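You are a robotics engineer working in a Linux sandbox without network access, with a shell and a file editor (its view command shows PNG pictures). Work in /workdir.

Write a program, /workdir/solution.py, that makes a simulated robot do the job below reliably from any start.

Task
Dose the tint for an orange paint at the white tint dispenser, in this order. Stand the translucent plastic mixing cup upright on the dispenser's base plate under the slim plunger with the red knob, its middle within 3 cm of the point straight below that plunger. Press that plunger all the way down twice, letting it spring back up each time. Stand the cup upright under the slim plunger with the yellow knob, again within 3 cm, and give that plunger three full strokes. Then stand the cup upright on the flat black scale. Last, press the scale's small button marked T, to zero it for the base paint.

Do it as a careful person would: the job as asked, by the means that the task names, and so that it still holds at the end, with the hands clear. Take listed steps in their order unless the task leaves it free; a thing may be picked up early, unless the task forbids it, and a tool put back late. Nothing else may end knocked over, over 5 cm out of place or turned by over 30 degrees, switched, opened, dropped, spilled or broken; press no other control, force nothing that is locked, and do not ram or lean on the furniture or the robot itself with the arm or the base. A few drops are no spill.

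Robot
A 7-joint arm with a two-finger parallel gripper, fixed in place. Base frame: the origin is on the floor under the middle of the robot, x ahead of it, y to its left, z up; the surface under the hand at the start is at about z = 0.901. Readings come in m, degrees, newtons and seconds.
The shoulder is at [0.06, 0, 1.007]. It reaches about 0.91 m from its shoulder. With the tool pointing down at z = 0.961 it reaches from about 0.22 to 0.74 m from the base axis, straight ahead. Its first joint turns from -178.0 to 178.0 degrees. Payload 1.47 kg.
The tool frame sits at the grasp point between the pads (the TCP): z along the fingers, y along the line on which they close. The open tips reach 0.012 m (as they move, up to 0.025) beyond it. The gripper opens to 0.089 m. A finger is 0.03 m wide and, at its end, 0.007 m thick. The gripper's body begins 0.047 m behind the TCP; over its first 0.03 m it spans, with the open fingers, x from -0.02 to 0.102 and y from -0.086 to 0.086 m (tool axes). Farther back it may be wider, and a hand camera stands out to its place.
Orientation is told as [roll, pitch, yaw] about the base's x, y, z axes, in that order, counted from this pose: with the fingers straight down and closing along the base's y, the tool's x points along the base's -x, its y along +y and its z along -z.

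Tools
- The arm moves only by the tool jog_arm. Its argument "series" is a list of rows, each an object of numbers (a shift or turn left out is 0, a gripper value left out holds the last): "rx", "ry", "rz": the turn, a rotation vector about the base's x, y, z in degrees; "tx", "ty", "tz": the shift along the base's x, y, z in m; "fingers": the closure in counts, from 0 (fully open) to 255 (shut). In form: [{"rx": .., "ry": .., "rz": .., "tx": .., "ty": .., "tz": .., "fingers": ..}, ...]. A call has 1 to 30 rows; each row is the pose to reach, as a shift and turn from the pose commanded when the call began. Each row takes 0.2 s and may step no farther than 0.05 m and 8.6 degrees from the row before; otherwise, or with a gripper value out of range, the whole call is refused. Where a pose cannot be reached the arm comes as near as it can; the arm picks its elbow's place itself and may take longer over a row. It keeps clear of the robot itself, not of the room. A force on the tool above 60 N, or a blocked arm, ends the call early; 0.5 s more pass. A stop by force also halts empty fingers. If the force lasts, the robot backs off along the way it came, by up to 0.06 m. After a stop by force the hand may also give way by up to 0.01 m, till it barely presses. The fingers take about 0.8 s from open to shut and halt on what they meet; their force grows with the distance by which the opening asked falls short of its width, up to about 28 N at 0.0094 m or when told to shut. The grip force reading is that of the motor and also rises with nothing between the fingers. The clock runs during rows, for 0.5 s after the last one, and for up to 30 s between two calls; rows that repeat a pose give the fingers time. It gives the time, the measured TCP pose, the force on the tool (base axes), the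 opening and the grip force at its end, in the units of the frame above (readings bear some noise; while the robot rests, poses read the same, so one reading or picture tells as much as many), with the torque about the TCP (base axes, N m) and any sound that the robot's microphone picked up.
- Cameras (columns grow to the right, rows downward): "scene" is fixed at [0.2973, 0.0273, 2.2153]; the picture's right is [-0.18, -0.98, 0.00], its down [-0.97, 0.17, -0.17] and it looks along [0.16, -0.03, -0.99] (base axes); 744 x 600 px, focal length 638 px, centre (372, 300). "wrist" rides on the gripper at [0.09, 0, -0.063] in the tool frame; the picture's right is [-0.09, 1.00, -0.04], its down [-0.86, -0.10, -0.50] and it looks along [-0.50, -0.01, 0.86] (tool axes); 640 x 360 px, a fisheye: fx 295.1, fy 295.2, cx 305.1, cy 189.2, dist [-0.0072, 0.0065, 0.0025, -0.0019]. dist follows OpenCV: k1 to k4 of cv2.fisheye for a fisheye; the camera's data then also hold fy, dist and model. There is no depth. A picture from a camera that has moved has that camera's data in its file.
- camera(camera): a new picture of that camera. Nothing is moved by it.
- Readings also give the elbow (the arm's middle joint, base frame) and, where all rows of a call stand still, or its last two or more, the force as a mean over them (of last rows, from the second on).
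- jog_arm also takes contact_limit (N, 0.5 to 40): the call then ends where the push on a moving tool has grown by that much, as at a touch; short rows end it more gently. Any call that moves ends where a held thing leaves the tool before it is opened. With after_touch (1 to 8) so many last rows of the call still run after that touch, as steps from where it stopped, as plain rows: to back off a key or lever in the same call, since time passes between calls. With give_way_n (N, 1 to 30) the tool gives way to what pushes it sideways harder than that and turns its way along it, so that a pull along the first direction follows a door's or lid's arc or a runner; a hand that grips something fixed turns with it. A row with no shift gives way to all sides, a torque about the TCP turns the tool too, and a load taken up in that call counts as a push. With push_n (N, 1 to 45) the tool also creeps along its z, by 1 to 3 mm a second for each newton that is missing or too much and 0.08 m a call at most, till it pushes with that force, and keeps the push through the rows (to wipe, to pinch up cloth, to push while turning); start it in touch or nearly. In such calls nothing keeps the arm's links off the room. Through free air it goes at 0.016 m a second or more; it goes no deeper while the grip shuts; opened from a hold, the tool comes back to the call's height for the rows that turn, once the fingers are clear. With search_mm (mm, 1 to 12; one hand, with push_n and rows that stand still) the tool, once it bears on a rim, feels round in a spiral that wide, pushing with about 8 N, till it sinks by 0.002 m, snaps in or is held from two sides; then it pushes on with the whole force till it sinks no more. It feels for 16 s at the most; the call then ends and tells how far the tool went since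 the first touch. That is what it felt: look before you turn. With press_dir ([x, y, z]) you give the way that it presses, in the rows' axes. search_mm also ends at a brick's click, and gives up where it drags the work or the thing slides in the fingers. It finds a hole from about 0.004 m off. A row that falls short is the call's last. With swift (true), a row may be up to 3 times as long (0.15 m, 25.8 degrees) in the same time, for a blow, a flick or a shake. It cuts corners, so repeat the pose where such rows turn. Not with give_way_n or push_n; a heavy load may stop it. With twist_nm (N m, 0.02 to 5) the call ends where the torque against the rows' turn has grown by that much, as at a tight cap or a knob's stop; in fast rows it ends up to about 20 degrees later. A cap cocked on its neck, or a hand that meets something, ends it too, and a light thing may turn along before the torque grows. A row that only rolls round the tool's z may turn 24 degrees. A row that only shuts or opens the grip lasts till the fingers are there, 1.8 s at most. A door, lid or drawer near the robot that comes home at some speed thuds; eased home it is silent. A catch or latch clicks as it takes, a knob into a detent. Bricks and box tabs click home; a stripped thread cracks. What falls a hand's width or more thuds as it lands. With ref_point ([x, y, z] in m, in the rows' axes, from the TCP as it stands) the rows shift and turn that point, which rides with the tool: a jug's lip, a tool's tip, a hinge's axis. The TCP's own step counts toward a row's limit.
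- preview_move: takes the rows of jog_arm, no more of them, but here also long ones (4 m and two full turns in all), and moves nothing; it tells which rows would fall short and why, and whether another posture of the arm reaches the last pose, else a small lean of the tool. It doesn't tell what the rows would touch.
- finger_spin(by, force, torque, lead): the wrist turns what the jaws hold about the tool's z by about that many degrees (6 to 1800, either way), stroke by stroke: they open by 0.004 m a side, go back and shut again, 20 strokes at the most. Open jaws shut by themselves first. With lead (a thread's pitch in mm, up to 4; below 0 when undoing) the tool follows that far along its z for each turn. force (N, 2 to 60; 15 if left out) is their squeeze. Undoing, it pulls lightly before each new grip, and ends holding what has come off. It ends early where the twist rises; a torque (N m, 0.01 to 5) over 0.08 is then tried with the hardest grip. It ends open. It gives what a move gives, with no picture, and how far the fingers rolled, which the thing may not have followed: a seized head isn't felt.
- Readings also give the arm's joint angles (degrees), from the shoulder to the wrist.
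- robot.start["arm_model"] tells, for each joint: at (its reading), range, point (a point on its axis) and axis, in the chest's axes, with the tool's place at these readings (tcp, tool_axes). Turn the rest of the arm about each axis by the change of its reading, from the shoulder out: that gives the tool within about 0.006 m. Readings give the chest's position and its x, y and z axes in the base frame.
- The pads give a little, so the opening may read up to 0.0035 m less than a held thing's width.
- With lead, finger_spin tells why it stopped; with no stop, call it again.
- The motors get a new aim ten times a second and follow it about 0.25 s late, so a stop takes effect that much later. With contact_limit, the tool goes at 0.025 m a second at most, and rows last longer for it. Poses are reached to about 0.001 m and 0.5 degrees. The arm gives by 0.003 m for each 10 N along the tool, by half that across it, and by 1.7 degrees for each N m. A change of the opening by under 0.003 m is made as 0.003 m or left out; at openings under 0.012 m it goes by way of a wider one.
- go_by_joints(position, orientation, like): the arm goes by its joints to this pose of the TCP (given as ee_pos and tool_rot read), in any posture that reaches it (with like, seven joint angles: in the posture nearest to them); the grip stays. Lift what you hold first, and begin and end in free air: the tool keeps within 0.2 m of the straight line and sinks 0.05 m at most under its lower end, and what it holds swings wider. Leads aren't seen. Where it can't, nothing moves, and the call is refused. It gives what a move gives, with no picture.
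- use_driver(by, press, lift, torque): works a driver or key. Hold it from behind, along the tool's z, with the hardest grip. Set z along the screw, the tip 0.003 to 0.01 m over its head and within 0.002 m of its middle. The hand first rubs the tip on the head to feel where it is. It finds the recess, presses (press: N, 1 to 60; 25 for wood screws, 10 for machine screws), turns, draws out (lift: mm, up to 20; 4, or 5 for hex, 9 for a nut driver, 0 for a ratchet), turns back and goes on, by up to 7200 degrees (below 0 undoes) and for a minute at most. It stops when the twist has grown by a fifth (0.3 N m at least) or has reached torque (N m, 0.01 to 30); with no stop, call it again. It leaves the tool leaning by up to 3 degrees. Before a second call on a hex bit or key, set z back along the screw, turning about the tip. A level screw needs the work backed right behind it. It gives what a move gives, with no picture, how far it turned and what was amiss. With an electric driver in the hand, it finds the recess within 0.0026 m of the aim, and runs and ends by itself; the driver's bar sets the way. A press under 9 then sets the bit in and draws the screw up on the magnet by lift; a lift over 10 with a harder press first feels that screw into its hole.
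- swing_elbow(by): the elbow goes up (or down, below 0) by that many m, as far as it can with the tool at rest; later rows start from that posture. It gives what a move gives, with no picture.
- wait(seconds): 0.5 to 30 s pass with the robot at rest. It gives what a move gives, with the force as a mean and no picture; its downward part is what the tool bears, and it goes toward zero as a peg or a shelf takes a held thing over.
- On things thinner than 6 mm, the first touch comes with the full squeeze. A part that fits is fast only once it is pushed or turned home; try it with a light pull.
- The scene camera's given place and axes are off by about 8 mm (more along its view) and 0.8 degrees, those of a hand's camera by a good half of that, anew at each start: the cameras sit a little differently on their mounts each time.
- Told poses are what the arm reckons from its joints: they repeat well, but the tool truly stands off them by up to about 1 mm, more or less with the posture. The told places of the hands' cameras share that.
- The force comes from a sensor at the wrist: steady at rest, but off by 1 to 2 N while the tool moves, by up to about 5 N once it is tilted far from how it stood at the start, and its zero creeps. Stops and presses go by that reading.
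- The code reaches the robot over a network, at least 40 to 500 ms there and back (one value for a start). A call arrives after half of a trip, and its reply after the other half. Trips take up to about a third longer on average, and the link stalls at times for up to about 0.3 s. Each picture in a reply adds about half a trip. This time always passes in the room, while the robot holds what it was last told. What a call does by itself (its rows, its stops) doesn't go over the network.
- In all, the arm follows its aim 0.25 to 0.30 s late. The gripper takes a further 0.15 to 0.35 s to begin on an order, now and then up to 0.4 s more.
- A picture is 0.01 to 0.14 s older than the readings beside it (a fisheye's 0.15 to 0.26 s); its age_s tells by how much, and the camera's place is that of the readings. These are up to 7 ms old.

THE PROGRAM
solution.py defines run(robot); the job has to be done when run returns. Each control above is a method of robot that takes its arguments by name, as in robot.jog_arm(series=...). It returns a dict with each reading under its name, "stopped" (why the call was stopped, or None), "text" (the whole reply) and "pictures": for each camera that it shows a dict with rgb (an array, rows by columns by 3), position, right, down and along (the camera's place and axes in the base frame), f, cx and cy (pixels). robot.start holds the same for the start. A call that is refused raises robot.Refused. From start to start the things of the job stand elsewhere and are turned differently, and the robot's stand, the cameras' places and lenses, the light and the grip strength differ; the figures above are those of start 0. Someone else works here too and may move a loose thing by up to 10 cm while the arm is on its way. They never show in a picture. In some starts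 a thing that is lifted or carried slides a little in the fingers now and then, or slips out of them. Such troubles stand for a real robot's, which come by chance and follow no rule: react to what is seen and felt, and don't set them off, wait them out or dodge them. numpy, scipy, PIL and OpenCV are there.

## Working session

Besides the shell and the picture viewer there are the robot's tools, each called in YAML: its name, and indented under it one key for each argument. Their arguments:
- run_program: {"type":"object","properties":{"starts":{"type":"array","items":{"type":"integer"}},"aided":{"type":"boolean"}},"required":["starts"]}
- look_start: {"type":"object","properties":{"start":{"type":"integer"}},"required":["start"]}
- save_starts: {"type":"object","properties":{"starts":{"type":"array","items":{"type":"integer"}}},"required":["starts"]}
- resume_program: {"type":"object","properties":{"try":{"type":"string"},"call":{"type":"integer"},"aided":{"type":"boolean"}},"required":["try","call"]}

Start 0 reads:
time_s: 0.0
ee_pos: [0.3264, 0.02, 1.2294]
tool_rot: [-0.1, 0.0, -0.1]
force: [0.0, 0.0, 0.0]
moment: [0.0, 0.0, 0.0]
finger_gap: 0.0888
gripper_force: 0.1
joint angles: [77.9, -45.2, -31.6, 98.2, -25.4, 119.8, -138.7]
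elbow: [0.0498, -0.1781, 1.2451]
chest position: [-0.0001, 0.0, 1.0068]
chest axes: [[1.0, 0.0, 0.0], [0.0, 1.0, 0.0], [0.0, 0.0, 1.0]]
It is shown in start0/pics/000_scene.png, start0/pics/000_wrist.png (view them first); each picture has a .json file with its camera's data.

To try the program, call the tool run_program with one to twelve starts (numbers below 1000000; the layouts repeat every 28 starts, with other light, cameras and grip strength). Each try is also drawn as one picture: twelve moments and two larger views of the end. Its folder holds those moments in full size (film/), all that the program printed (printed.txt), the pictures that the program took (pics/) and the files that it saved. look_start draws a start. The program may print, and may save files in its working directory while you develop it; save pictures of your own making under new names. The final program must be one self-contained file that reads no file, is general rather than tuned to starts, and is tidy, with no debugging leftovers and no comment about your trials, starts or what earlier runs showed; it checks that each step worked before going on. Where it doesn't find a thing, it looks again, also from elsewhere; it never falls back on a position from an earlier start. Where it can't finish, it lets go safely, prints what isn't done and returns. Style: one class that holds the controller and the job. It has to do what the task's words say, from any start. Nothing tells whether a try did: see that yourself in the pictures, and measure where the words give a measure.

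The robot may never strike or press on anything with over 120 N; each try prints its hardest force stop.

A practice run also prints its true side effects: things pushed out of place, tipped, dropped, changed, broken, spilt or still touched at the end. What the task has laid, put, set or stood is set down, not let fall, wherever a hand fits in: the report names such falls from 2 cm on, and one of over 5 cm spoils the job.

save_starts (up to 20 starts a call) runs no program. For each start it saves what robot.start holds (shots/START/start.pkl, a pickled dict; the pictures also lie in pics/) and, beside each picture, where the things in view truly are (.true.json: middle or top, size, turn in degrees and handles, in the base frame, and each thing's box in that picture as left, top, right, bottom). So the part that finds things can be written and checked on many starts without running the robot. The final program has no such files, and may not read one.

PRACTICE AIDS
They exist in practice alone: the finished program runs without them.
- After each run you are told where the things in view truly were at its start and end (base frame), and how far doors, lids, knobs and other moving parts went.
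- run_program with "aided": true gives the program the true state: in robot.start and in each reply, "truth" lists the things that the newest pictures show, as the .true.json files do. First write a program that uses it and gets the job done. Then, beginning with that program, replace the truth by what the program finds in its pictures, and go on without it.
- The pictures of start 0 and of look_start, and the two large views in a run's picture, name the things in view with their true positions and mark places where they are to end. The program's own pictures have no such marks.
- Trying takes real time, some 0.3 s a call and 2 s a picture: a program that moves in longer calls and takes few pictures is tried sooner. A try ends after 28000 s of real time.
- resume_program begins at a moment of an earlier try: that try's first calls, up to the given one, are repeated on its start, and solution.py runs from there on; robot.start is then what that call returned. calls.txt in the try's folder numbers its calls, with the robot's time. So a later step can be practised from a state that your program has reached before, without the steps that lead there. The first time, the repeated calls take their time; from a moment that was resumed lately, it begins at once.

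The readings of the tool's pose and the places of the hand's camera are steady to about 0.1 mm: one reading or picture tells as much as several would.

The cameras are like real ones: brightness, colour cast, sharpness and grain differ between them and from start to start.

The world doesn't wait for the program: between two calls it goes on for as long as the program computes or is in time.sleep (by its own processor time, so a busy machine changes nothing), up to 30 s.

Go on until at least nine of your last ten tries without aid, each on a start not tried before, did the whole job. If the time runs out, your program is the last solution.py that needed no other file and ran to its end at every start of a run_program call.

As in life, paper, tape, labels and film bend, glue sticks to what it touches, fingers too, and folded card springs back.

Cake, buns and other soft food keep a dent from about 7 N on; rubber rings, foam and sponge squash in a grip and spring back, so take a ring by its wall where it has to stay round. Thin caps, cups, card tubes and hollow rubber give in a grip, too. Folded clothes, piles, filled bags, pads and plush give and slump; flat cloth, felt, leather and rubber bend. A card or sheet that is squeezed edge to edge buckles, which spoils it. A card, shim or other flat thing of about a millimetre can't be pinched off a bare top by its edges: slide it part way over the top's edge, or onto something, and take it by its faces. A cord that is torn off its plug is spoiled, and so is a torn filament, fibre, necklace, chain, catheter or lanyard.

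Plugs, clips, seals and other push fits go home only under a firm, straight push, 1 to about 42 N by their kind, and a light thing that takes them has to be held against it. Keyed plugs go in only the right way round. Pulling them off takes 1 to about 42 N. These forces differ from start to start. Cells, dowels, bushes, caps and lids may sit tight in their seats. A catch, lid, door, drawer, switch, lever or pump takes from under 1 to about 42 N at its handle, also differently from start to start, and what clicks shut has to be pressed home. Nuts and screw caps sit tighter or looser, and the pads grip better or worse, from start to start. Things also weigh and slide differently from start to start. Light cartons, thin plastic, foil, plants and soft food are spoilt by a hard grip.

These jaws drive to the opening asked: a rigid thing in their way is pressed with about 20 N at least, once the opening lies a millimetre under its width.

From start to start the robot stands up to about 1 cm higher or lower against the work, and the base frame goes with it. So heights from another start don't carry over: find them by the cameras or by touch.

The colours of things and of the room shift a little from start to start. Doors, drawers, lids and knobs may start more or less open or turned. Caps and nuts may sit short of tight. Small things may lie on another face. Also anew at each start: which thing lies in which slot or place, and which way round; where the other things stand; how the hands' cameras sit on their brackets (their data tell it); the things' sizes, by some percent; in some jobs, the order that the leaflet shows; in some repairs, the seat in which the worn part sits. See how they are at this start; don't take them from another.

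```bash
cd /workdir && ls -laR . | head -50 && cat start0/pics/*.json; nproc; python3 -c "import cv2, scipy, numpy; print(cv2.__version__, scipy.__version__, numpy.__version__)"
```

```text
.:
total 16
drwxr-xr-x  4 agent agent 4096 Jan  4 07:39 .
drwxr-xr-x 22 root  root  4096 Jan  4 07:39 ..
drwxr-xr-x  2 agent agent 4096 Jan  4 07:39 pics
drwxr-xr-x  3 agent agent 4096 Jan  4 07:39 start0

./pics:
total 8
drwxr-xr-x 2 agent agent 4096 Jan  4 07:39 .
drwxr-xr-x 4 agent agent 4096 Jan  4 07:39 ..

./start0:
total 12
drwxr-xr-x 3 agent agent 4096 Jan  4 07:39 .
drwxr-xr-x 4 agent agent 4096 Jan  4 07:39 ..
drwxr-xr-x 2 agent agent 4096 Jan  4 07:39 pics

./start0/pics:
total 968
drwxr-xr-x 2 agent agent   4096 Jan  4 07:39 .
drwxr-xr-x 3 agent agent   4096 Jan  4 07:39 ..
-rw-r--r-- 1 agent agent    198 Jan  1  1970 000_scene.json
-rw-r--r-- 1 agent agent 671813 Jan  1  1970 000_scene.png
-rw-r--r-- 1 agent agent    275 Jan  1  1970 000_wrist.json
-rw-r--r-- 1 agent agent 295894 Jan  1  1970 000_wrist.png
{"position": [0.2973, 0.0273, 2.2153], "right": [-0.1755, -0.9845, 0.0], "down": [-0.9708, 0.173, -0.1663], "along": [0.1637, -0.0292, -0.9861], "f": 638.0, "cx": 372.0, "cy": 300.0, "age_s": 0.101}{"position": [0.2371, 0.0203, 1.2927], "right": [0.0948, 0.9948, 0.0359], "down": [0.8591, -0.1001, 0.502], "along": [0.5031, -0.0168, -0.8641], "f": 295.1, "cx": 305.1, "cy": 189.2, "fy": 295.2, "dist": [-0.0072, 0.0065, 0.0025, -0.0019], "model": "fisheye", "age_s": 0.228}2
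4.12.0 1.16.1 2.3.5
```

View /workdir/start0/pics/000_scene.png

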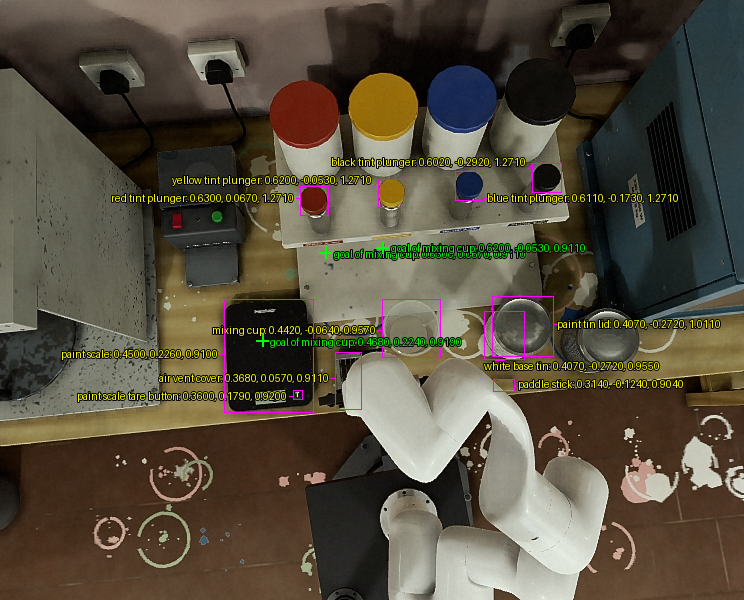

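View /workdir/start0/pics/000_wrist.png

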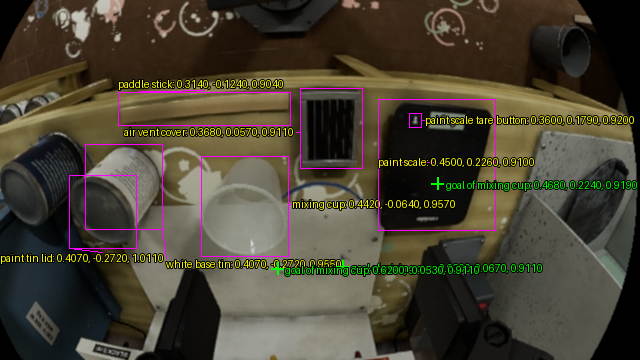

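save_starts:
  starts: [0,1,2,3,4,5,6,7,8,9,10,11,12,13,14,15,16,17,18,19]

```text
shots/0: start.pkl, pics/000_scene.true.json, pics/000_wrist.true.json
shots/1: start.pkl, pics/000_scene.true.json, pics/000_wrist.true.json
shots/2: start.pkl, pics/000_scene.true.json, pics/000_wrist.true.json
shots/3: start.pkl, pics/000_scene.true.json, pics/000_wrist.true.json
shots/4: start.pkl, pics/000_scene.true.json, pics/000_wrist.true.json
shots/5: start.pkl, pics/000_scene.true.json, pics/000_wrist.true.json
shots/6: start.pkl, pics/000_scene.true.json, pics/000_wrist.true.json
shots/7: start.pkl, pics/000_scene.true.json, pics/000_wrist.true.json
shots/8: start.pkl, pics/000_scene.true.json, pics/000_wrist.true.json
shots/9: start.pkl, pics/000_scene.true.json, pics/000_wrist.true.json
shots/10: start.pkl, pics/000_scene.true.json, pics/000_wrist.true.json
shots/11: start.pkl, pics/000_scene.true.json, pics/000_wrist.true.json
shots/12: start.pkl, pics/000_scene.true.json, pics/000_wrist.true.json
shots/13: start.pkl, pics/000_scene.true.json, pics/000_wrist.true.json
shots/14: start.pkl, pics/000_scene.true.json, pics/000_wrist.true.json
shots/15: start.pkl, pics/000_scene.true.json, pics/000_wrist.true.json
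shots/16: start.pkl, pics/000_scene.true.json, pics/000_wrist.true.json
shots/17: start.pkl, pics/000_scene.true.json, pics/000_wrist.true.json
shots/18: start.pkl, pics/000_scene.true.json, pics/000_wrist.true.json
shots/19: start.pkl, pics/000_scene.true.json, pics/000_wrist.true.json
```

save_starts:
  starts: [20,21,22,23,24,25,26,27,28,29,30,31,32,33,34,35,36,37,38,39]

```text
shots/20: start.pkl, pics/000_scene.true.json, pics/000_wrist.true.json
shots/21: start.pkl, pics/000_scene.true.json, pics/000_wrist.true.json
shots/22: start.pkl, pics/000_scene.true.json, pics/000_wrist.true.json
shots/23: start.pkl, pics/000_scene.true.json, pics/000_wrist.true.json
shots/24: start.pkl, pics/000_scene.true.json, pics/000_wrist.true.json
shots/25: start.pkl, pics/000_scene.true.json, pics/000_wrist.true.json
shots/26: start.pkl, pics/000_scene.true.json, pics/000_wrist.true.json
shots/27: start.pkl, pics/000_scene.true.json, pics/000_wrist.true.json
shots/28: start.pkl, pics/000_scene.true.json, pics/000_wrist.true.json
shots/29: start.pkl, pics/000_scene.true.json, pics/000_wrist.true.json
shots/30: start.pkl, pics/000_scene.true.json, pics/000_wrist.true.json
shots/31: start.pkl, pics/000_scene.true.json, pics/000_wrist.true.json
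shots/32: start.pkl, pics/000_scene.true.json, pics/000_wrist.true.json
shots/33: start.pkl, pics/000_scene.true.json, pics/000_wrist.true.json
shots/34: start.pkl, pics/000_scene.true.json, pics/000_wrist.true.json
shots/35: start.pkl, pics/000_scene.true.json, pics/000_wrist.true.json
shots/36: start.pkl, pics/000_scene.true.json, pics/000_wrist.true.json
shots/37: start.pkl, pics/000_scene.true.json, pics/000_wrist.true.json
shots/38: start.pkl, pics/000_scene.true.json, pics/000_wrist.true.json
shots/39: start.pkl, pics/000_scene.true.json, pics/000_wrist.true.json
```

```bash
cd /workdir && ls shots/0 shots/0/pics; cat shots/0/pics/000_scene.true.json; echo; python3 -c "
import pickle
d=pickle.load(open('shots/0/start.pkl','rb'))
for k,v in d.items():
    if k=='pictures':
        for c,p in v.items():
            print(c,{a:(b if a!='rgb' else b.shape) for a,b in p.items()})
    else: print(k,v)
"; free -g; pip list 2>/dev/null
```

```text
shots/0:
pics
start.pkl

shots/0/pics:
000_scene.json
000_scene.png
000_scene.true.json
000_wrist.json
000_wrist.png
000_wrist.true.json
{"time_s": 0.0, "things": [{"name": "mixing cup", "centre": [0.442, -0.064, 0.957], "size": [0.104, 0.104, 0.11], "yaw": 91.0, "tilt": 0, "foot_top_z": [0.901, 1.012], "box": [382, 299, 440, 357]}, {"name": "tint dispenser stand", "top": [0.626, -0.114, 0.913], "size": [0.44, 0.18], "yaw": -94.0}, {"name": "red tint plunger", "centre": [0.63, 0.067, 1.271], "handles": [[0.63, 0.067, 1.281]], "moves": "slides", "axis": [0.0, 0.0, -1.0], "now": -0.0, "shut_open": [0.0, 0.016], "box": [300, 186, 328, 215]}, {"name": "yellow tint plunger", "centre": [0.62, -0.053, 1.271], "handles": [[0.62, -0.053, 1.281]], "moves": "slides", "axis": [0.0, 0.0, -1.0], "now": -0.0, "shut_open": [0.0, 0.016], "box":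 [378, 179, 405, 207]}, {"name": "paint scale pan", "top": [0.468, 0.224, 0.919], "size": [0.146, 0.14], "yaw": -95.0}, {"name": "paint scale tare button", "centre": [0.36, 0.179, 0.92], "handles": [[0.36, 0.179, 0.922]], "moves": "slides", "axis": [0.0, 0.0, -1.0], "now": -0.0, "shut_open": [0.0, 0.002], "box": [293, 390, 302, 399]}, {"name": "air vent cover", "centre": [0.368, 0.057, 0.911], "size": [0.11, 0.08, 0.02], "yaw": 176.0, "tilt": 0, "foot_top_z": [0.901, 0.921], "box": [335, 352, 361, 409]}, {"name": "blue tint plunger", "centre": [0.611, -0.173, 1.271], "handles": [[0.611, -0.173, 1.281]], "moves": "slides", "axis": [0.0, 0.0, -1.0], "now": -0.0, "shut_open": [0.0, 0.016], "box": [455, 171, 483, 200]}, {"name": "paddle stick", "centre": [0.314, -0.124, 0.904], "size": [0.26, 0.024, 0.005], "yaw": -94.0, "tilt": 0, "foot_top_z": [0.901, 0.906], "box": [493, 379, 514, 391]}, {"name": "paint tin lid", "centre": [0.407, -0.272, 1.011], "size": [0.114, 0.114, 0.005], "yaw": -46.0, "tilt": 0, "foot_top_z": [1.009, 1.014], "box": [492, 296, 553, 356]}, {"name": "paint scale", "centre": [0.45, 0.226, 0.91], "size": [0.17, 0.22, 0.018], "yaw": -95.0, "tilt": 0, "foot_top_z": [0.901, 0.919], "box": [224, 299, 313, 412]}, {"name": "white base tin", "centre": [0.407, -0.272, 0.955], "size": [0.108, 0.108, 0.107], "yaw": -46.0, "tilt": 0, "foot_top_z": [0.901, 1.008], "box": [484, 311, 524, 359]}, {"name": "black tint plunger", "centre": [0.602, -0.292, 1.271], "handles": [[0.602, -0.292, 1.281]], "moves": "slides", "axis": [0.0, 0.0, -1.0], "now": -0.0, "shut_open": [0.0, 0.016], "box": [532, 163, 561, 192]}]}
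stopped None
text time_s: 0.0
ee_pos: [0.3264, 0.02, 1.2294]
tool_rot: [-0.1, 0.0, -0.1]
force: [0.0, 0.0, 0.0]
moment: [0.0, 0.0, 0.0]
finger_gap: 0.0888
gripper_force: 0.1
joint angles: [77.9, -45.2, -31.6, 98.2, -25.4, 119.8, -138.7]
elbow: [0.0498, -0.1781, 1.2451]
chest position: [-0.0001, 0.0, 1.0068]
chest axes: [[1.0, 0.0, 0.0], [0.0, 1.0, 0.0], [0.0, 0.0, 1.0]]
time_s 0.0
ee_pos [0.3264, 0.02, 1.2294]
tool_rot [-0.1, 0.0, -0.1]
force [0.0, 0.0, 0.0]
moment [0.0, 0.0, 0.0]
finger_gap 0.0888
gripper_force 0.1
joint angles [77.9, -45.2, -31.6, 98.2, -25.4, 119.8, -138.7]
elbow [0.0498, -0.1781, 1.2451]
chest position [-0.0001, 0.0, 1.0068]
chest axes [[1.0, 0.0, 0.0], [0.0, 1.0, 0.0], [0.0, 0.0, 1.0]]
scene {'position': array([0.2973, 0.0273, 2.2153]), 'right': array([-0.1755, -0.9845,  0.    ]), 'down': array([-0.9708,  0.173 , -0.1663]), 'along': array([ 0.1637, -0.0292, -0.9861]), 'f': 638.0, 'cx': 372.0, 'cy': 300.0, 'age_s': 0.101, 'rgb': (600, 744, 3)}
wrist {'position': array([0.2371, 0.0203, 1.2927]), 'right': array([0.0948, 0.9948, 0.0359]), 'down': array([ 0.8591, -0.1001,  0.502 ]), 'along': array([ 0.5031, -0.0168, -0.8641]), 'f': 295.1, 'cx': 305.1, 'cy': 189.2, 'fy': 295.2, 'dist': array([-0.0072,  0.0065,  0.0025, -0.0019]), 'model': 'fisheye', 'age_s': 0.228, 'rgb': (360, 640, 3)}
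arm_model {'at': [77.95, -45.15, -31.61, 98.24, -25.37, 119.83, -138.66], 'range': [[-175.0, 175.0], [-116.0, 118.0], [-175.0, 175.0], [-3.0, 181.0], [-175.0, 175.0], [-95.0, 178.0], [-175.0, 175.0]], 'point': [[0.06, 0.0, 0.0], [0.06, 0.0, 0.0], [0.0166, -0.2031, 0.2066], [0.0501, -0.1781, 0.2383], [0.2694, -0.0299, 0.4692], [0.2694, -0.0299, 0.4692], [0.3265, 0.0201, 0.3721]], 'axis': [[0.0, 0.0, 1.0], [-0.978, 0.2088, 0.0], [-0.1481, -0.6933, 0.7053], [-0.7556, 0.5394, 0.3716], [0.6527, 0.5723, 0.4964], [-0.6592, 0.752, -0.0003], [-0.0007, -0.001, -1.0]], 'slides': [False, False, False, False, False, False, False], 'tcp': [0.3264, 0.0199, 0.2223], 'tool_axes': [[-1.0, 0.0018, 0.0007], [0.0018, 1.0, -0.001], [-0.0007, -0.001, -1.0]]}
               total        used        free      shared  buff/cache   available
Mem:               3           0           3           0           0           3
Swap:              0           0           0
```

```bash
cd /workdir && mkdir -p dev && cat > dev/load.py <<'E'
import pickle, json, numpy as np, cv2
def load(s):
    d=pickle.load(open(f'/workdir/shots/{s}/start.pkl','rb'))
    t={}
    for c in('wrist','scene'):
        for th in json.load(open(f'/workdir/shots/{s}/pics/000_{c}.true.json'))['things']:
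            t[th['name']]=th
    return d,t
E
cd dev; python3 -c "
from load import *
for s in range(40):
    d,t=load(s)
    g=lambda n,k='centre': t.get(n,{}).get(k)
    print(s,'cup',g('mixing cup'),g('mixing cup','size'),'st',g('tint dispenser stand','top'),g('tint dispenser stand','yaw'),g('tint dispenser stand','size'),'R',g('red tint plunger'),'Y',g('yellow tint plunger'),'pan',g('paint scale pan','top'),g('paint scale pan','yaw'),'T',g('paint scale tare button'))
for s in range(40):
    d,t=load(s)
    print(s,d['ee_pos'],d['tool_rot'],d['joint angles'],d['chest position'],d['pictures']['scene']['position'],d['pictures']['scene']['f'],d['pictures']['scene']['rgb'].shape,[n for n in t if 'plunger' not in n and 'scale' not in n])
for k in range(0,36,6):
    ims=[cv2.resize(load(s)[0]['pictures']['scene']['rgb'],(744,600)) for s in range(k,k+6)]
    cv2.imwrite(f'm{k}.png',np.vstack([np.hstack(ims[:3]),np.hstack(ims[3:])])[:,:,::-1])
"
```

```text
0 cup [0.442, -0.064, 0.957] [0.104, 0.104, 0.11] st [0.626, -0.114, 0.913] -94.0 [0.44, 0.18] R [0.63, 0.067, 1.271] Y [0.62, -0.053, 1.271] pan [0.468, 0.224, 0.919] -95.0 T [0.36, 0.179, 0.92]
1 cup [0.428, 0.05, 0.956] [0.104, 0.104, 0.11] st [0.642, -0.043, 0.913] -94.0 [0.44, 0.18] R [0.644, 0.137, 1.27] Y [0.636, 0.017, 1.27] pan [0.474, 0.422, 0.919] -85.0 T [0.375, 0.359, 0.92]
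2 cup [0.401, 0.105, 0.948] [0.104, 0.104, 0.11] st [0.608, 0.12, 0.905] -84.0 [0.44, 0.18] R [0.58, 0.298, 1.262] Y [0.592, 0.178, 1.262] pan [0.371, 0.424, 0.911] -88.0 T [0.268, 0.366, 0.912]
3 cup [0.395, -0.312, 0.959] [0.104, 0.104, 0.11] st [0.468, -0.522, 0.916] -135.0 [0.44, 0.18] R [0.588, -0.387, 1.274] Y [0.503, -0.473, 1.274] pan [0.656, -0.065, 0.922] -144.0 T [0.55, -0.013, 0.923]
4 cup [0.484, 0.077, 0.953] [0.104, 0.104, 0.11] st [0.682, -0.009, 0.91] -84.0 [0.44, 0.18] R [0.652, 0.169, 1.267] Y [0.666, 0.049, 1.267] pan [0.448, 0.38, 0.916] -97.0 T [0.338, 0.338, 0.917]
5 cup [0.367, 0.265, 0.963] [0.104, 0.104, 0.11] st [0.619, 0.297, 0.919] -43.0 [0.44, 0.18] R [0.481, 0.413, 1.277] Y [0.568, 0.331, 1.277] pan [0.164, 0.472, 0.925] -43.0 T [0.134, 0.359, 0.926]
6 cup [0.501, 0.202, 0.962] [0.104, 0.104, 0.11] st [0.622, 0.339, 0.919] -39.0 [0.44, 0.18] R [0.475, 0.443, 1.276] Y [0.569, 0.368, 1.276] pan [0.245, 0.393, 0.925] -35.0 T [0.231, 0.276, 0.926]
7 cup [0.247, 0.346, 0.953] [0.104, 0.104, 0.11] st [0.404, 0.509, 0.91] -46.0 [0.44, 0.18] R [0.272, 0.632, 1.267] Y [0.355, 0.545, 1.267] pan [0.035, 0.611, 0.916] -47.0 T [-0.004, 0.5, 0.917]
8 cup [0.411, 0.414, 0.946] [0.104, 0.104, 0.11] st [0.665, 0.226, 0.903] -49.0 [0.44, 0.18] R [0.54, 0.355, 1.261] Y [0.619, 0.264, 1.261] pan [0.218, 0.435, 0.909] -51.0 T [0.172, 0.327, 0.91]
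9 cup [0.412, 0.219, 0.954] [0.104, 0.104, 0.11] st [0.641, 0.317, 0.911] -42.0 [0.44, 0.18] R [0.501, 0.431, 1.268] Y [0.59, 0.35, 1.268] pan [0.173, 0.48, 0.917] -55.0 T [0.119, 0.376, 0.918]
10 cup [0.476, 0.111, 0.963] [0.104, 0.104, 0.11] st [0.662, -0.05, 0.92] -91.0 [0.44, 0.18] R [0.656, 0.13, 1.277] Y [0.653, 0.01, 1.277] pan [0.48, 0.419, 0.926] -98.0 T [0.37, 0.378, 0.927]
11 cup [0.44, 0.009, 0.96] [0.104, 0.104, 0.11] st [0.638, 0.007, 0.917] -84.0 [0.44, 0.18] R [0.609, 0.185, 1.274] Y [0.622, 0.065, 1.274] pan [0.396, 0.327, 0.923] -86.0 T [0.295, 0.266, 0.924]
12 cup [0.462, -0.157, 0.963] [0.104, 0.104, 0.11] st [0.524, -0.362, 0.92] -133.0 [0.44, 0.18] R [0.64, -0.224, 1.278] Y [0.558, -0.312, 1.278] pan [0.675, 0.089, 0.926] -138.0 T [0.565, 0.13, 0.927]
13 cup [0.438, 0.144, 0.948] [0.104, 0.104, 0.11] st [0.612, 0.224, 0.904] -49.0 [0.44, 0.18] R [0.485, 0.353, 1.262] Y [0.565, 0.263, 1.262] pan [0.208, 0.406, 0.91] -35.0 T [0.193, 0.29, 0.911]
14 cup [0.403, -0.036, 0.96] [0.104, 0.104, 0.11] st [0.592, -0.1, 0.917] -94.0 [0.44, 0.18] R [0.596, 0.08, 1.274] Y [0.587, -0.04, 1.274] pan [0.426, 0.334, 0.923] -90.0 T [0.322, 0.279, 0.924]
15 cup [0.23, 0.335, 0.963] [0.104, 0.104, 0.11] st [0.509, 0.349, 0.92] -45.0 [0.44, 0.18] R [0.375, 0.47, 1.278] Y [0.459, 0.385, 1.278] pan [0.03, 0.536, 0.926] -42.0 T [0.002, 0.422, 0.927]
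16 cup [0.515, 0.073, 0.95] [0.104, 0.104, 0.11] st [0.632, 0.218, 0.907] -50.0 [0.44, 0.18] R [0.509, 0.35, 1.264] Y [0.586, 0.258, 1.264] pan [0.265, 0.345, 0.913] -53.0 T [0.215, 0.239, 0.914]
17 cup [0.44, 0.118, 0.963] [0.104, 0.104, 0.11] st [0.602, 0.24, 0.92] -50.0 [0.44, 0.18] R [0.477, 0.371, 1.277] Y [0.555, 0.28, 1.277] pan [0.245, 0.371, 0.926] -57.0 T [0.187, 0.269, 0.927]
18 cup [0.372, 0.257, 0.962] [0.104, 0.104, 0.11] st [0.641, 0.3, 0.919] -41.0 [0.44, 0.18] R [0.498, 0.409, 1.276] Y [0.589, 0.331, 1.276] pan [0.162, 0.443, 0.925] -36.0 T [0.145, 0.327, 0.926]
19 cup [0.46, 0.016, 0.952] [0.104, 0.104, 0.11] st [0.655, -0.058, 0.909] -92.0 [0.44, 0.18] R [0.65, 0.122, 1.266] Y [0.647, 0.002, 1.266] pan [0.483, 0.357, 0.915] -92.0 T [0.378, 0.306, 0.916]
20 cup [0.292, 0.318, 0.956] [0.104, 0.104, 0.11] st [0.52, 0.408, 0.913] -39.0 [0.44, 0.18] R [0.374, 0.513, 1.27] Y [0.467, 0.438, 1.27] pan [0.052, 0.532, 0.919] -42.0 T [0.023, 0.418, 0.92]
21 cup [0.373, -0.261, 0.946] [0.104, 0.104, 0.11] st [0.461, -0.467, 0.903] -136.0 [0.44, 0.18] R [0.583, -0.334, 1.261] Y [0.497, -0.418, 1.261] pan [0.625, -0.024, 0.909] -133.0 T [0.512, 0.007, 0.91]
22 cup [0.35, -0.238, 0.947] [0.104, 0.104, 0.11] st [0.414, -0.456, 0.904] -135.0 [0.44, 0.18] R [0.533, -0.321, 1.261] Y [0.449, -0.407, 1.261] pan [0.565, -0.038, 0.91] -146.0 T [0.461, 0.017, 0.911]
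23 cup [0.477, 0.003, 0.955] [0.104, 0.104, 0.11] st [0.673, 0.003, 0.912] -85.0 [0.44, 0.18] R [0.648, 0.182, 1.269] Y [0.658, 0.062, 1.269] pan [0.454, 0.321, 0.918] -83.0 T [0.357, 0.255, 0.919]
24 cup [0.357, -0.239, 0.952] [0.104, 0.104, 0.11] st [0.434, -0.425, 0.909] -133.0 [0.44, 0.18] R [0.55, -0.287, 1.266] Y [0.468, -0.375, 1.266] pan [0.562, -0.003, 0.915] -132.0 T [0.447, 0.025, 0.916]
25 cup [0.404, -0.236, 0.949] [0.104, 0.104, 0.11] st [0.456, -0.463, 0.906] -136.0 [0.44, 0.18] R [0.579, -0.332, 1.263] Y [0.492, -0.414, 1.263] pan [0.625, -0.014, 0.912] -134.0 T [0.512, 0.019, 0.913]
26 cup [0.371, -0.263, 0.954] [0.104, 0.104, 0.11] st [0.435, -0.49, 0.911] -131.0 [0.44, 0.18] R [0.544, -0.347, 1.268] Y [0.466, -0.438, 1.268] pan [0.569, -0.015, 0.917] -127.0 T [0.453, 0.005, 0.918]
27 cup [0.446, 0.06, 0.95] [0.104, 0.104, 0.11] st [0.64, -0.035, 0.907] -89.0 [0.44, 0.18] R [0.627, 0.144, 1.264] Y [0.629, 0.024, 1.264] pan [0.427, 0.399, 0.913] -87.0 T [0.326, 0.339, 0.914]
28 cup [0.442, -0.064, 0.957] [0.104, 0.104, 0.11] st [0.626, -0.114, 0.913] -94.0 [0.44, 0.18] R [0.63, 0.067, 1.271] Y [0.62, -0.053, 1.271] pan [0.468, 0.224, 0.919] -95.0 T [0.36, 0.179, 0.92]
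29 cup [0.428, 0.05, 0.956] [0.104, 0.104, 0.11] st [0.642, -0.043, 0.913] -94.0 [0.44, 0.18] R [0.644, 0.137, 1.27] Y [0.636, 0.017, 1.27] pan [0.474, 0.422, 0.919] -85.0 T [0.375, 0.359, 0.92]
30 cup [0.401, 0.105, 0.948] [0.104, 0.104, 0.11] st [0.608, 0.12, 0.905] -84.0 [0.44, 0.18] R [0.58, 0.298, 1.262] Y [0.592, 0.178, 1.262] pan [0.371, 0.424, 0.911] -88.0 T [0.268, 0.366, 0.912]
31 cup [0.395, -0.312, 0.959] [0.104, 0.104, 0.11] st [0.468, -0.522, 0.916] -135.0 [0.44, 0.18] R [0.588, -0.387, 1.274] Y [0.503, -0.473, 1.274] pan [0.656, -0.065, 0.922] -144.0 T [0.55, -0.013, 0.923]
32 cup [0.484, 0.077, 0.953] [0.104, 0.104, 0.11] st [0.682, -0.009, 0.91] -84.0 [0.44, 0.18] R [0.652, 0.169, 1.267] Y [0.666, 0.049, 1.267] pan [0.448, 0.38, 0.916] -97.0 T [0.338, 0.338, 0.917]
33 cup [0.367, 0.265, 0.963] [0.104, 0.104, 0.11] st [0.619, 0.297, 0.919] -43.0 [0.44, 0.18] R [0.481, 0.413, 1.277] Y [0.568, 0.331, 1.277] pan [0.164, 0.472, 0.925] -43.0 T [0.134, 0.359, 0.926]
34 cup [0.501, 0.202, 0.962] [0.104, 0.104, 0.11] st [0.622, 0.339, 0.919] -39.0 [0.44, 0.18] R [0.475, 0.443, 1.276] Y [0.569, 0.368, 1.276] pan [0.245, 0.393, 0.925] -35.0 T [0.231, 0.276, 0.926]
35 cup [0.247, 0.346, 0.953] [0.104, 0.104, 0.11] st [0.404, 0.509, 0.91] -46.0 [0.44, 0.18] R [0.272, 0.632, 1.267] Y [0.355, 0.545, 1.267] pan [0.035, 0.611, 0.916] -47.0 T [-0.004, 0.5, 0.917]
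36 cup [0.411, 0.414, 0.946] [0.104, 0.104, 0.11] st [0.665, 0.226, 0.903] -49.0 [0.44, 0.18] R [0.54, 0.355, 1.261] Y [0.619, 0.264, 1.261] pan [0.218, 0.435, 0.909] -51.0 T [0.172, 0.327, 0.91]
37 cup [0.412, 0.219, 0.954] [0.104, 0.104, 0.11] st [0.641, 0.317, 0.911] -42.0 [0.44, 0.18] R [0.501, 0.431, 1.268] Y [0.59, 0.35, 1.268] pan [0.173, 0.48, 0.917] -55.0 T [0.119, 0.376, 0.918]
38 cup [0.476, 0.111, 0.963] [0.104, 0.104, 0.11] st [0.662, -0.05, 0.92] -91.0 [0.44, 0.18] R [0.656, 0.13, 1.277] Y [0.653, 0.01, 1.277] pan [0.48, 0.419, 0.926] -98.0 T [0.37, 0.378, 0.927]
39 cup [0.44, 0.009, 0.96] [0.104, 0.104, 0.11] st [0.638, 0.007, 0.917] -84.0 [0.44, 0.18] R [0.609, 0.185, 1.274] Y [0.622, 0.065, 1.274] pan [0.396, 0.327, 0.923] -86.0 T [0.295, 0.266, 0.924]
0 [0.3264, 0.02, 1.2294] [-0.1, 0.0, -0.1] [77.9, -45.2, -31.6, 98.2, -25.4, 119.8, -138.7] [-0.0001, 0.0, 1.0068] [0.2973 0.0273 2.2153] 638.0 (600, 744, 3) ['mixing cup', 'tint dispenser stand', 'air vent cover', 'paddle stick', 'paint tin lid', 'white base tin']
1 [0.4231, 0.0912, 1.229] [-0.1, 0.1, -0.1] [105.8, -34.7, -53.3, 83.0, -30.5, 116.1, -136.4] [-0.0001, 0.0002, 1.0071] [ 0.248  -0.0965  2.2207] 810.8 (600, 744, 3) ['mixing cup', 'tint dispenser stand', 'paint tin lid', 'white base tin', 'paddle stick', 'air vent cover', 'eggshell paint tin']
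2 [0.3269, -0.0077, 1.2293] [-0.1, 0.0, 0.0] [77.1, -47.4, -32.2, 97.8, -27.5, 121.7, -141.2] [0.0001, -0.0001, 1.0069] [0.1168 0.371  2.1635] 609.3 (600, 744, 3) ['mixing cup', 'tint dispenser stand', 'paint tin lid', 'white base tin', 'paddle stick', 'eggshell paint tin', 'air vent cover']
3 [0.327, -0.0125, 1.2297] [0.1, 0.0, 0.0] [51.3, -38.2, -26.5, 99.4, -17.6, 114.5, -157.6] [-0.0001, 0.0001, 1.0069] [ 0.3341 -0.105   2.2576] 629.8 (600, 744, 3) ['mixing cup', 'tint dispenser stand', 'air vent cover', 'paddle stick']
4 [0.4201, 0.0997, 1.2293] [-0.1, 0.0, 0.0] [82.8, -21.2, -47.7, 84.6, -16.5, 109.3, -148.4] [-0.0001, -0.0, 1.0071] [ 0.3204 -0.0839  2.2268] 824.2 (600, 744, 3) ['mixing cup', 'tint dispenser stand', 'paint tin lid', 'air vent cover', 'paddle stick', 'white base tin']
5 [0.3207, 0.058, 1.2295] [-0.1, 0.0, 0.1] [60.1, -36.4, -24.0, 99.7, -15.3, 113.5, -145.9] [0.0, -0.0, 1.0069] [-0.0373  0.273   2.1866] 632.9 (600, 744, 3) ['mixing cup', 'tint dispenser stand', 'paint tin lid', 'paddle stick', 'white base tin', 'eggshell paint tin', 'air vent cover']
6 [0.3226, 0.0471, 1.2299] [0.0, -0.1, 0.0] [51.4, -35.0, -21.3, 99.9, -13.0, 112.5, -151.4] [-0.0001, 0.0001, 1.0069] [0.2602 0.0124 2.193 ] 622.7 (600, 744, 3) ['mixing cup', 'tint dispenser stand', 'paddle stick', 'air vent cover', 'paint tin lid', 'white base tin']
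7 [0.3241, 0.0427, 1.2301] [0.3, -0.1, 0.0] [62.5, -38.0, -26.2, 99.4, -17.3, 114.3, -146.0] [-0.0001, 0.0001, 1.007] [0.0973 0.2234 2.2033] 668.4 (600, 744, 3) ['mixing cup', 'tint dispenser stand', 'eggshell paint tin', 'paint tin lid', 'white base tin', 'paint shaker door', 'paddle stick']
8 [0.3256, 0.0311, 1.2293] [0.1, 0.0, 0.0] [60.2, -38.0, -26.3, 99.5, -17.4, 114.4, -148.4] [0.0, 0.0, 1.0069] [0.062  0.1218 2.1971] 529.3 (600, 744, 3) ['mixing cup', 'tint dispenser stand', 'paint tin lid', 'paddle stick', 'white base tin', 'eggshell paint tin', 'air vent cover']
9 [0.3211, 0.0553, 1.2293] [0.0, 0.0, -0.1] [52.7, -34.8, -21.1, 100.0, -12.8, 112.5, -149.8] [-0.0001, 0.0001, 1.0071] [ 0.4794 -0.0537  2.2136] 799.5 (600, 744, 3) ['mixing cup', 'tint dispenser stand', 'paint tin lid', 'paddle stick', 'white base tin', 'eggshell paint tin', 'air vent cover']
10 [0.4225, 0.0922, 1.2295] [0.1, 0.0, 0.0] [105.8, -34.6, -53.2, 83.0, -30.4, 115.9, -136.4] [0.0, 0.0001, 1.0069] [ 0.2916 -0.1585  2.2256] 824.2 (600, 744, 3) ['mixing cup', 'tint dispenser stand', 'paint tin lid', 'white base tin', 'paddle stick', 'air vent cover', 'eggshell paint tin']
11 [0.4201, 0.1012, 1.2301] [0.0, -0.2, 0.0] [82.9, -21.2, -47.6, 84.5, -16.5, 109.3, -148.3] [-0.0001, -0.0001, 1.0069] [ 0.2896 -0.1239  2.2067] 824.2 (600, 744, 3) ['mixing cup', 'tint dispenser stand', 'air vent cover', 'paint tin lid', 'paddle stick', 'white base tin', 'label printer print button']
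12 [0.4256, 0.0797, 1.2291] [0.0, 0.0, 0.0] [105.0, -35.5, -53.2, 82.9, -31.3, 116.5, -137.6] [-0.0002, 0.0002, 1.0071] [0.5664 0.2335 2.1973] 651.1 (600, 744, 3) ['mixing cup', 'tint dispenser stand', 'air vent cover', 'paddle stick', 'paint tin lid']
13 [0.3261, 0.0251, 1.2294] [0.1, 0.0, 0.0] [58.9, -38.0, -26.3, 99.5, -17.4, 114.4, -149.8] [0.0, -0.0, 1.007] [0.1981 0.1844 2.2262] 604.1 (600, 744, 3) ['mixing cup', 'tint dispenser stand', 'paint tin lid', 'paddle stick', 'white base tin', 'air vent cover', 'eggshell paint tin']
14 [0.3238, 0.0394, 1.2301] [0.0, -0.1, 0.0] [38.9, -33.0, -16.2, 100.2, -9.4, 111.3, -158.2] [-0.0, -0.0001, 1.0072] [ 0.1982 -0.0418  2.2362] 824.2 (600, 744, 3) ['mixing cup', 'tint dispenser stand', 'paint tin lid', 'paddle stick', 'air vent cover', 'white base tin', 'eggshell paint tin']
15 [0.3268, -0.0138, 1.2292] [0.0, 0.0, 0.0] [51.0, -38.1, -26.4, 99.5, -17.6, 114.6, -157.8] [-0.0001, -0.0001, 1.0069] [0.2765 0.387  2.2747] 824.2 (600, 744, 3) ['mixing cup', 'tint dispenser stand', 'eggshell paint tin', 'paint tin lid', 'white base tin', 'paddle stick']
16 [0.3267, 0.0077, 1.2297] [-0.1, -0.2, -0.1] [77.5, -46.2, -31.8, 98.2, -26.4, 120.5, -139.8] [-0.0, -0.0, 1.0068] [0.2721 0.0914 2.2112] 601.7 (600, 744, 3) ['mixing cup', 'tint dispenser stand', 'paddle stick', 'paint tin lid', 'air vent cover', 'white base tin']
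17 [0.3259, 0.0268, 1.2297] [0.1, 0.0, -0.1] [59.2, -38.0, -26.3, 99.4, -17.3, 114.5, -149.3] [0.0001, 0.0001, 1.0068] [0.2663 0.0513 2.2217] 708.4 (600, 744, 3) ['mixing cup', 'tint dispenser stand', 'paint tin lid', 'paddle stick', 'air vent cover', 'white base tin', 'eggshell paint tin']
18 [0.3222, 0.0502, 1.2297] [0.0, 0.0, 0.0] [52.0, -34.9, -21.3, 99.9, -13.0, 112.5, -150.8] [0.0001, 0.0001, 1.0071] [ 0.2541 -0.0492  2.2263] 824.2 (600, 744, 3) ['mixing cup', 'tint dispenser stand', 'paint tin lid', 'paddle stick', 'white base tin', 'eggshell paint tin', 'air vent cover']
19 [0.4265, 0.074, 1.2295] [0.1, 0.0, 0.0] [104.6, -35.9, -53.1, 82.8, -31.7, 116.8, -138.1] [0.0002, 0.0002, 1.0071] [0.2897 0.2046 2.2236] 599.7 (600, 744, 3) ['mixing cup', 'tint dispenser stand', 'paint tin lid', 'air vent cover', 'paddle stick', 'white base tin', 'eggshell paint tin']
20 [0.327, -0.0105, 1.2293] [0.0, 0.0, 0.0] [51.6, -38.1, -26.4, 99.5, -17.6, 114.5, -157.2] [-0.0001, 0.0002, 1.0069] [ 0.3527 -0.0066  2.2015] 813.2 (600, 744, 3) ['mixing cup', 'tint dispenser stand', 'paint tin lid', 'eggshell paint tin', 'white base tin', 'paddle stick']
21 [0.3273, 0.0027, 1.2296] [0.0, 0.0, 0.0] [77.4, -46.5, -32.0, 98.0, -26.7, 120.9, -140.3] [-0.0, -0.0, 1.0068] [ 0.3525 -0.1008  2.2386] 641.7 (600, 744, 3) ['mixing cup', 'tint dispenser stand', 'air vent cover', 'paddle stick', 'paint tin lid']
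22 [0.3266, -0.0039, 1.2291] [0.0, 0.1, 0.0] [77.2, -47.1, -32.2, 97.9, -27.1, 121.4, -141.0] [-0.0001, -0.0001, 1.0069] [0.4838 0.0927 2.1853] 673.4 (600, 744, 3) ['mixing cup', 'tint dispenser stand', 'air vent cover', 'paddle stick']
23 [0.4229, 0.0917, 1.2292] [0.0, 0.0, 0.0] [105.8, -34.7, -53.2, 83.0, -30.5, 116.0, -136.4] [0.0, -0.0, 1.0072] [0.3358 0.0326 2.2167] 686.7 (600, 744, 3) ['mixing cup', 'tint dispenser stand', 'air vent cover', 'paint tin lid', 'paddle stick', 'white base tin']
24 [0.3268, 0.0102, 1.2296] [0.0, 0.0, 0.0] [77.6, -46.0, -31.8, 98.1, -26.1, 120.5, -139.7] [0.0, 0.0, 1.007] [0.263  0.0391 2.2098] 587.6 (600, 744, 3) ['mixing cup', 'tint dispenser stand', 'air vent cover', 'paddle stick', 'paint tin lid']
25 [0.327, 0.0055, 1.2294] [0.0, 0.0, 0.0] [77.5, -46.3, -32.0, 98.0, -26.5, 120.7, -140.1] [-0.0, -0.0001, 1.0068] [ 0.3235 -0.0895  2.2414] 650.3 (600, 744, 3) ['mixing cup', 'tint dispenser stand', 'air vent cover', 'paddle stick', 'paint tin lid']
26 [0.3269, -0.0095, 1.2295] [0.0, 0.0, 0.0] [77.1, -47.6, -32.3, 97.8, -27.6, 121.8, -141.4] [0.0, 0.0, 1.0069] [ 0.2881 -0.1375  2.2564] 654.0 (600, 744, 3) ['mixing cup', 'tint dispenser stand', 'air vent cover', 'paddle stick', 'spray booth fan switch', 'paint tin lid']
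27 [0.4216, 0.0947, 1.2298] [-0.1, -0.1, 0.0] [82.6, -21.5, -47.9, 84.6, -16.9, 109.4, -149.0] [0.0001, 0.0, 1.0068] [ 0.2346 -0.1984  2.1887] 794.5 (600, 744, 3) ['mixing cup', 'tint dispenser stand', 'paint tin lid', 'white base tin', 'paddle stick', 'air vent cover', 'eggshell paint tin', 'label printer print button']
28 [0.3262, 0.0203, 1.2293] [0.0, 0.0, 0.1] [78.0, -45.2, -31.6, 98.3, -25.4, 119.8, -138.7] [-0.0002, -0.0001, 1.0072] [ 0.2955 -0.0925  2.2119] 810.7 (600, 744, 3) ['mixing cup', 'tint dispenser stand', 'air vent cover', 'paddle stick', 'paint tin lid', 'white base tin']
29 [0.4223, 0.0918, 1.2293] [0.0, 0.0, 0.0] [105.8, -34.7, -53.2, 83.0, -30.5, 116.0, -136.4] [-0.0002, 0.0, 1.0068] [ 0.2385 -0.1055  2.2165] 804.7 (600, 744, 3) ['mixing cup', 'tint dispenser stand', 'paint tin lid', 'white base tin', 'paddle stick', 'air vent cover', 'eggshell paint tin']
30 [0.3266, -0.0073, 1.2295] [0.0, 0.0, 0.1] [77.1, -47.4, -32.2, 97.8, -27.4, 121.7, -141.3] [-0.0, -0.0001, 1.007] [0.227  0.077  2.1993] 694.1 (600, 744, 3) ['mixing cup', 'tint dispenser stand', 'paint tin lid', 'white base tin', 'paddle stick', 'eggshell paint tin', 'air vent cover']
31 [0.3272, -0.0123, 1.2292] [0.0, 0.0, 0.0] [51.2, -38.1, -26.4, 99.5, -17.6, 114.5, -157.6] [0.0, 0.0, 1.007] [ 0.4033 -0.1044  2.2612] 601.3 (600, 744, 3) ['mixing cup', 'tint dispenser stand', 'air vent cover', 'paddle stick']
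32 [0.4202, 0.0999, 1.2296] [0.0, 0.0, 0.0] [82.8, -21.3, -47.6, 84.6, -16.5, 109.3, -148.4] [-0.0, 0.0, 1.007] [ 0.2107 -0.2087  2.1724] 788.6 (600, 744, 3) ['mixing cup', 'tint dispenser stand', 'paint tin lid', 'air vent cover', 'paddle stick', 'white base tin']
33 [0.3208, 0.0577, 1.2295] [0.0, 0.0, 0.0] [60.0, -36.4, -24.0, 99.7, -15.2, 113.5, -145.9] [0.0, -0.0002, 1.007] [ 0.5126 -0.1262  2.1845] 757.8 (600, 744, 3) ['mixing cup', 'tint dispenser stand', 'paint tin lid', 'paddle stick', 'white base tin', 'eggshell paint tin', 'air vent cover']
34 [0.3231, 0.0471, 1.2295] [0.0, 0.0, 0.0] [51.5, -34.9, -21.3, 99.9, -13.1, 112.5, -151.4] [-0.0001, -0.0001, 1.007] [ 0.4018 -0.0271  2.1954] 824.2 (600, 744, 3) ['mixing cup', 'tint dispenser stand', 'paddle stick', 'air vent cover', 'paint tin lid', 'white base tin']
35 [0.3236, 0.0434, 1.2292] [0.0, 0.0, 0.0] [62.6, -37.9, -26.2, 99.5, -17.3, 114.4, -146.0] [0.0001, -0.0002, 1.007] [0.1831 0.2919 2.2195] 709.2 (600, 744, 3) ['mixing cup', 'tint dispenser stand', 'eggshell paint tin', 'paint tin lid', 'white base tin', 'paint shaker door', 'paddle stick']
36 [0.3254, 0.0311, 1.2292] [0.0, 0.0, 0.0] [60.2, -38.0, -26.3, 99.5, -17.4, 114.4, -148.5] [0.0002, -0.0001, 1.007] [ 0.3278 -0.1884  2.1783] 823.4 (600, 744, 3) ['mixing cup', 'tint dispenser stand', 'paint tin lid', 'paddle stick', 'white base tin', 'eggshell paint tin', 'air vent cover']
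37 [0.321, 0.056, 1.2293] [0.0, 0.1, 0.0] [52.8, -34.7, -21.1, 99.9, -12.8, 112.5, -149.8] [0.0001, 0.0001, 1.0069] [0.2344 0.1911 2.2587] 603.1 (600, 744, 3) ['mixing cup', 'tint dispenser stand', 'paint tin lid', 'paddle stick', 'white base tin', 'eggshell paint tin', 'air vent cover']
38 [0.4227, 0.0915, 1.2292] [0.0, 0.0, -0.1] [105.8, -34.7, -53.2, 83.0, -30.5, 116.0, -136.4] [0.0001, 0.0, 1.0069] [0.3145 0.3631 2.2375] 621.3 (600, 744, 3) ['mixing cup', 'tint dispenser stand', 'paint tin lid', 'white base tin', 'paddle stick', 'air vent cover', 'eggshell paint tin']
39 [0.42, 0.1006, 1.2298] [0.1, -0.1, 0.0] [82.8, -21.3, -47.6, 84.6, -16.5, 109.2, -148.3] [0.0, -0.0001, 1.0069] [ 0.231  -0.1355  2.1956] 824.2 (600, 744, 3) ['mixing cup', 'tint dispenser stand', 'air vent cover', 'paint tin lid', 'paddle stick', 'white base tin', 'label printer print button']
```

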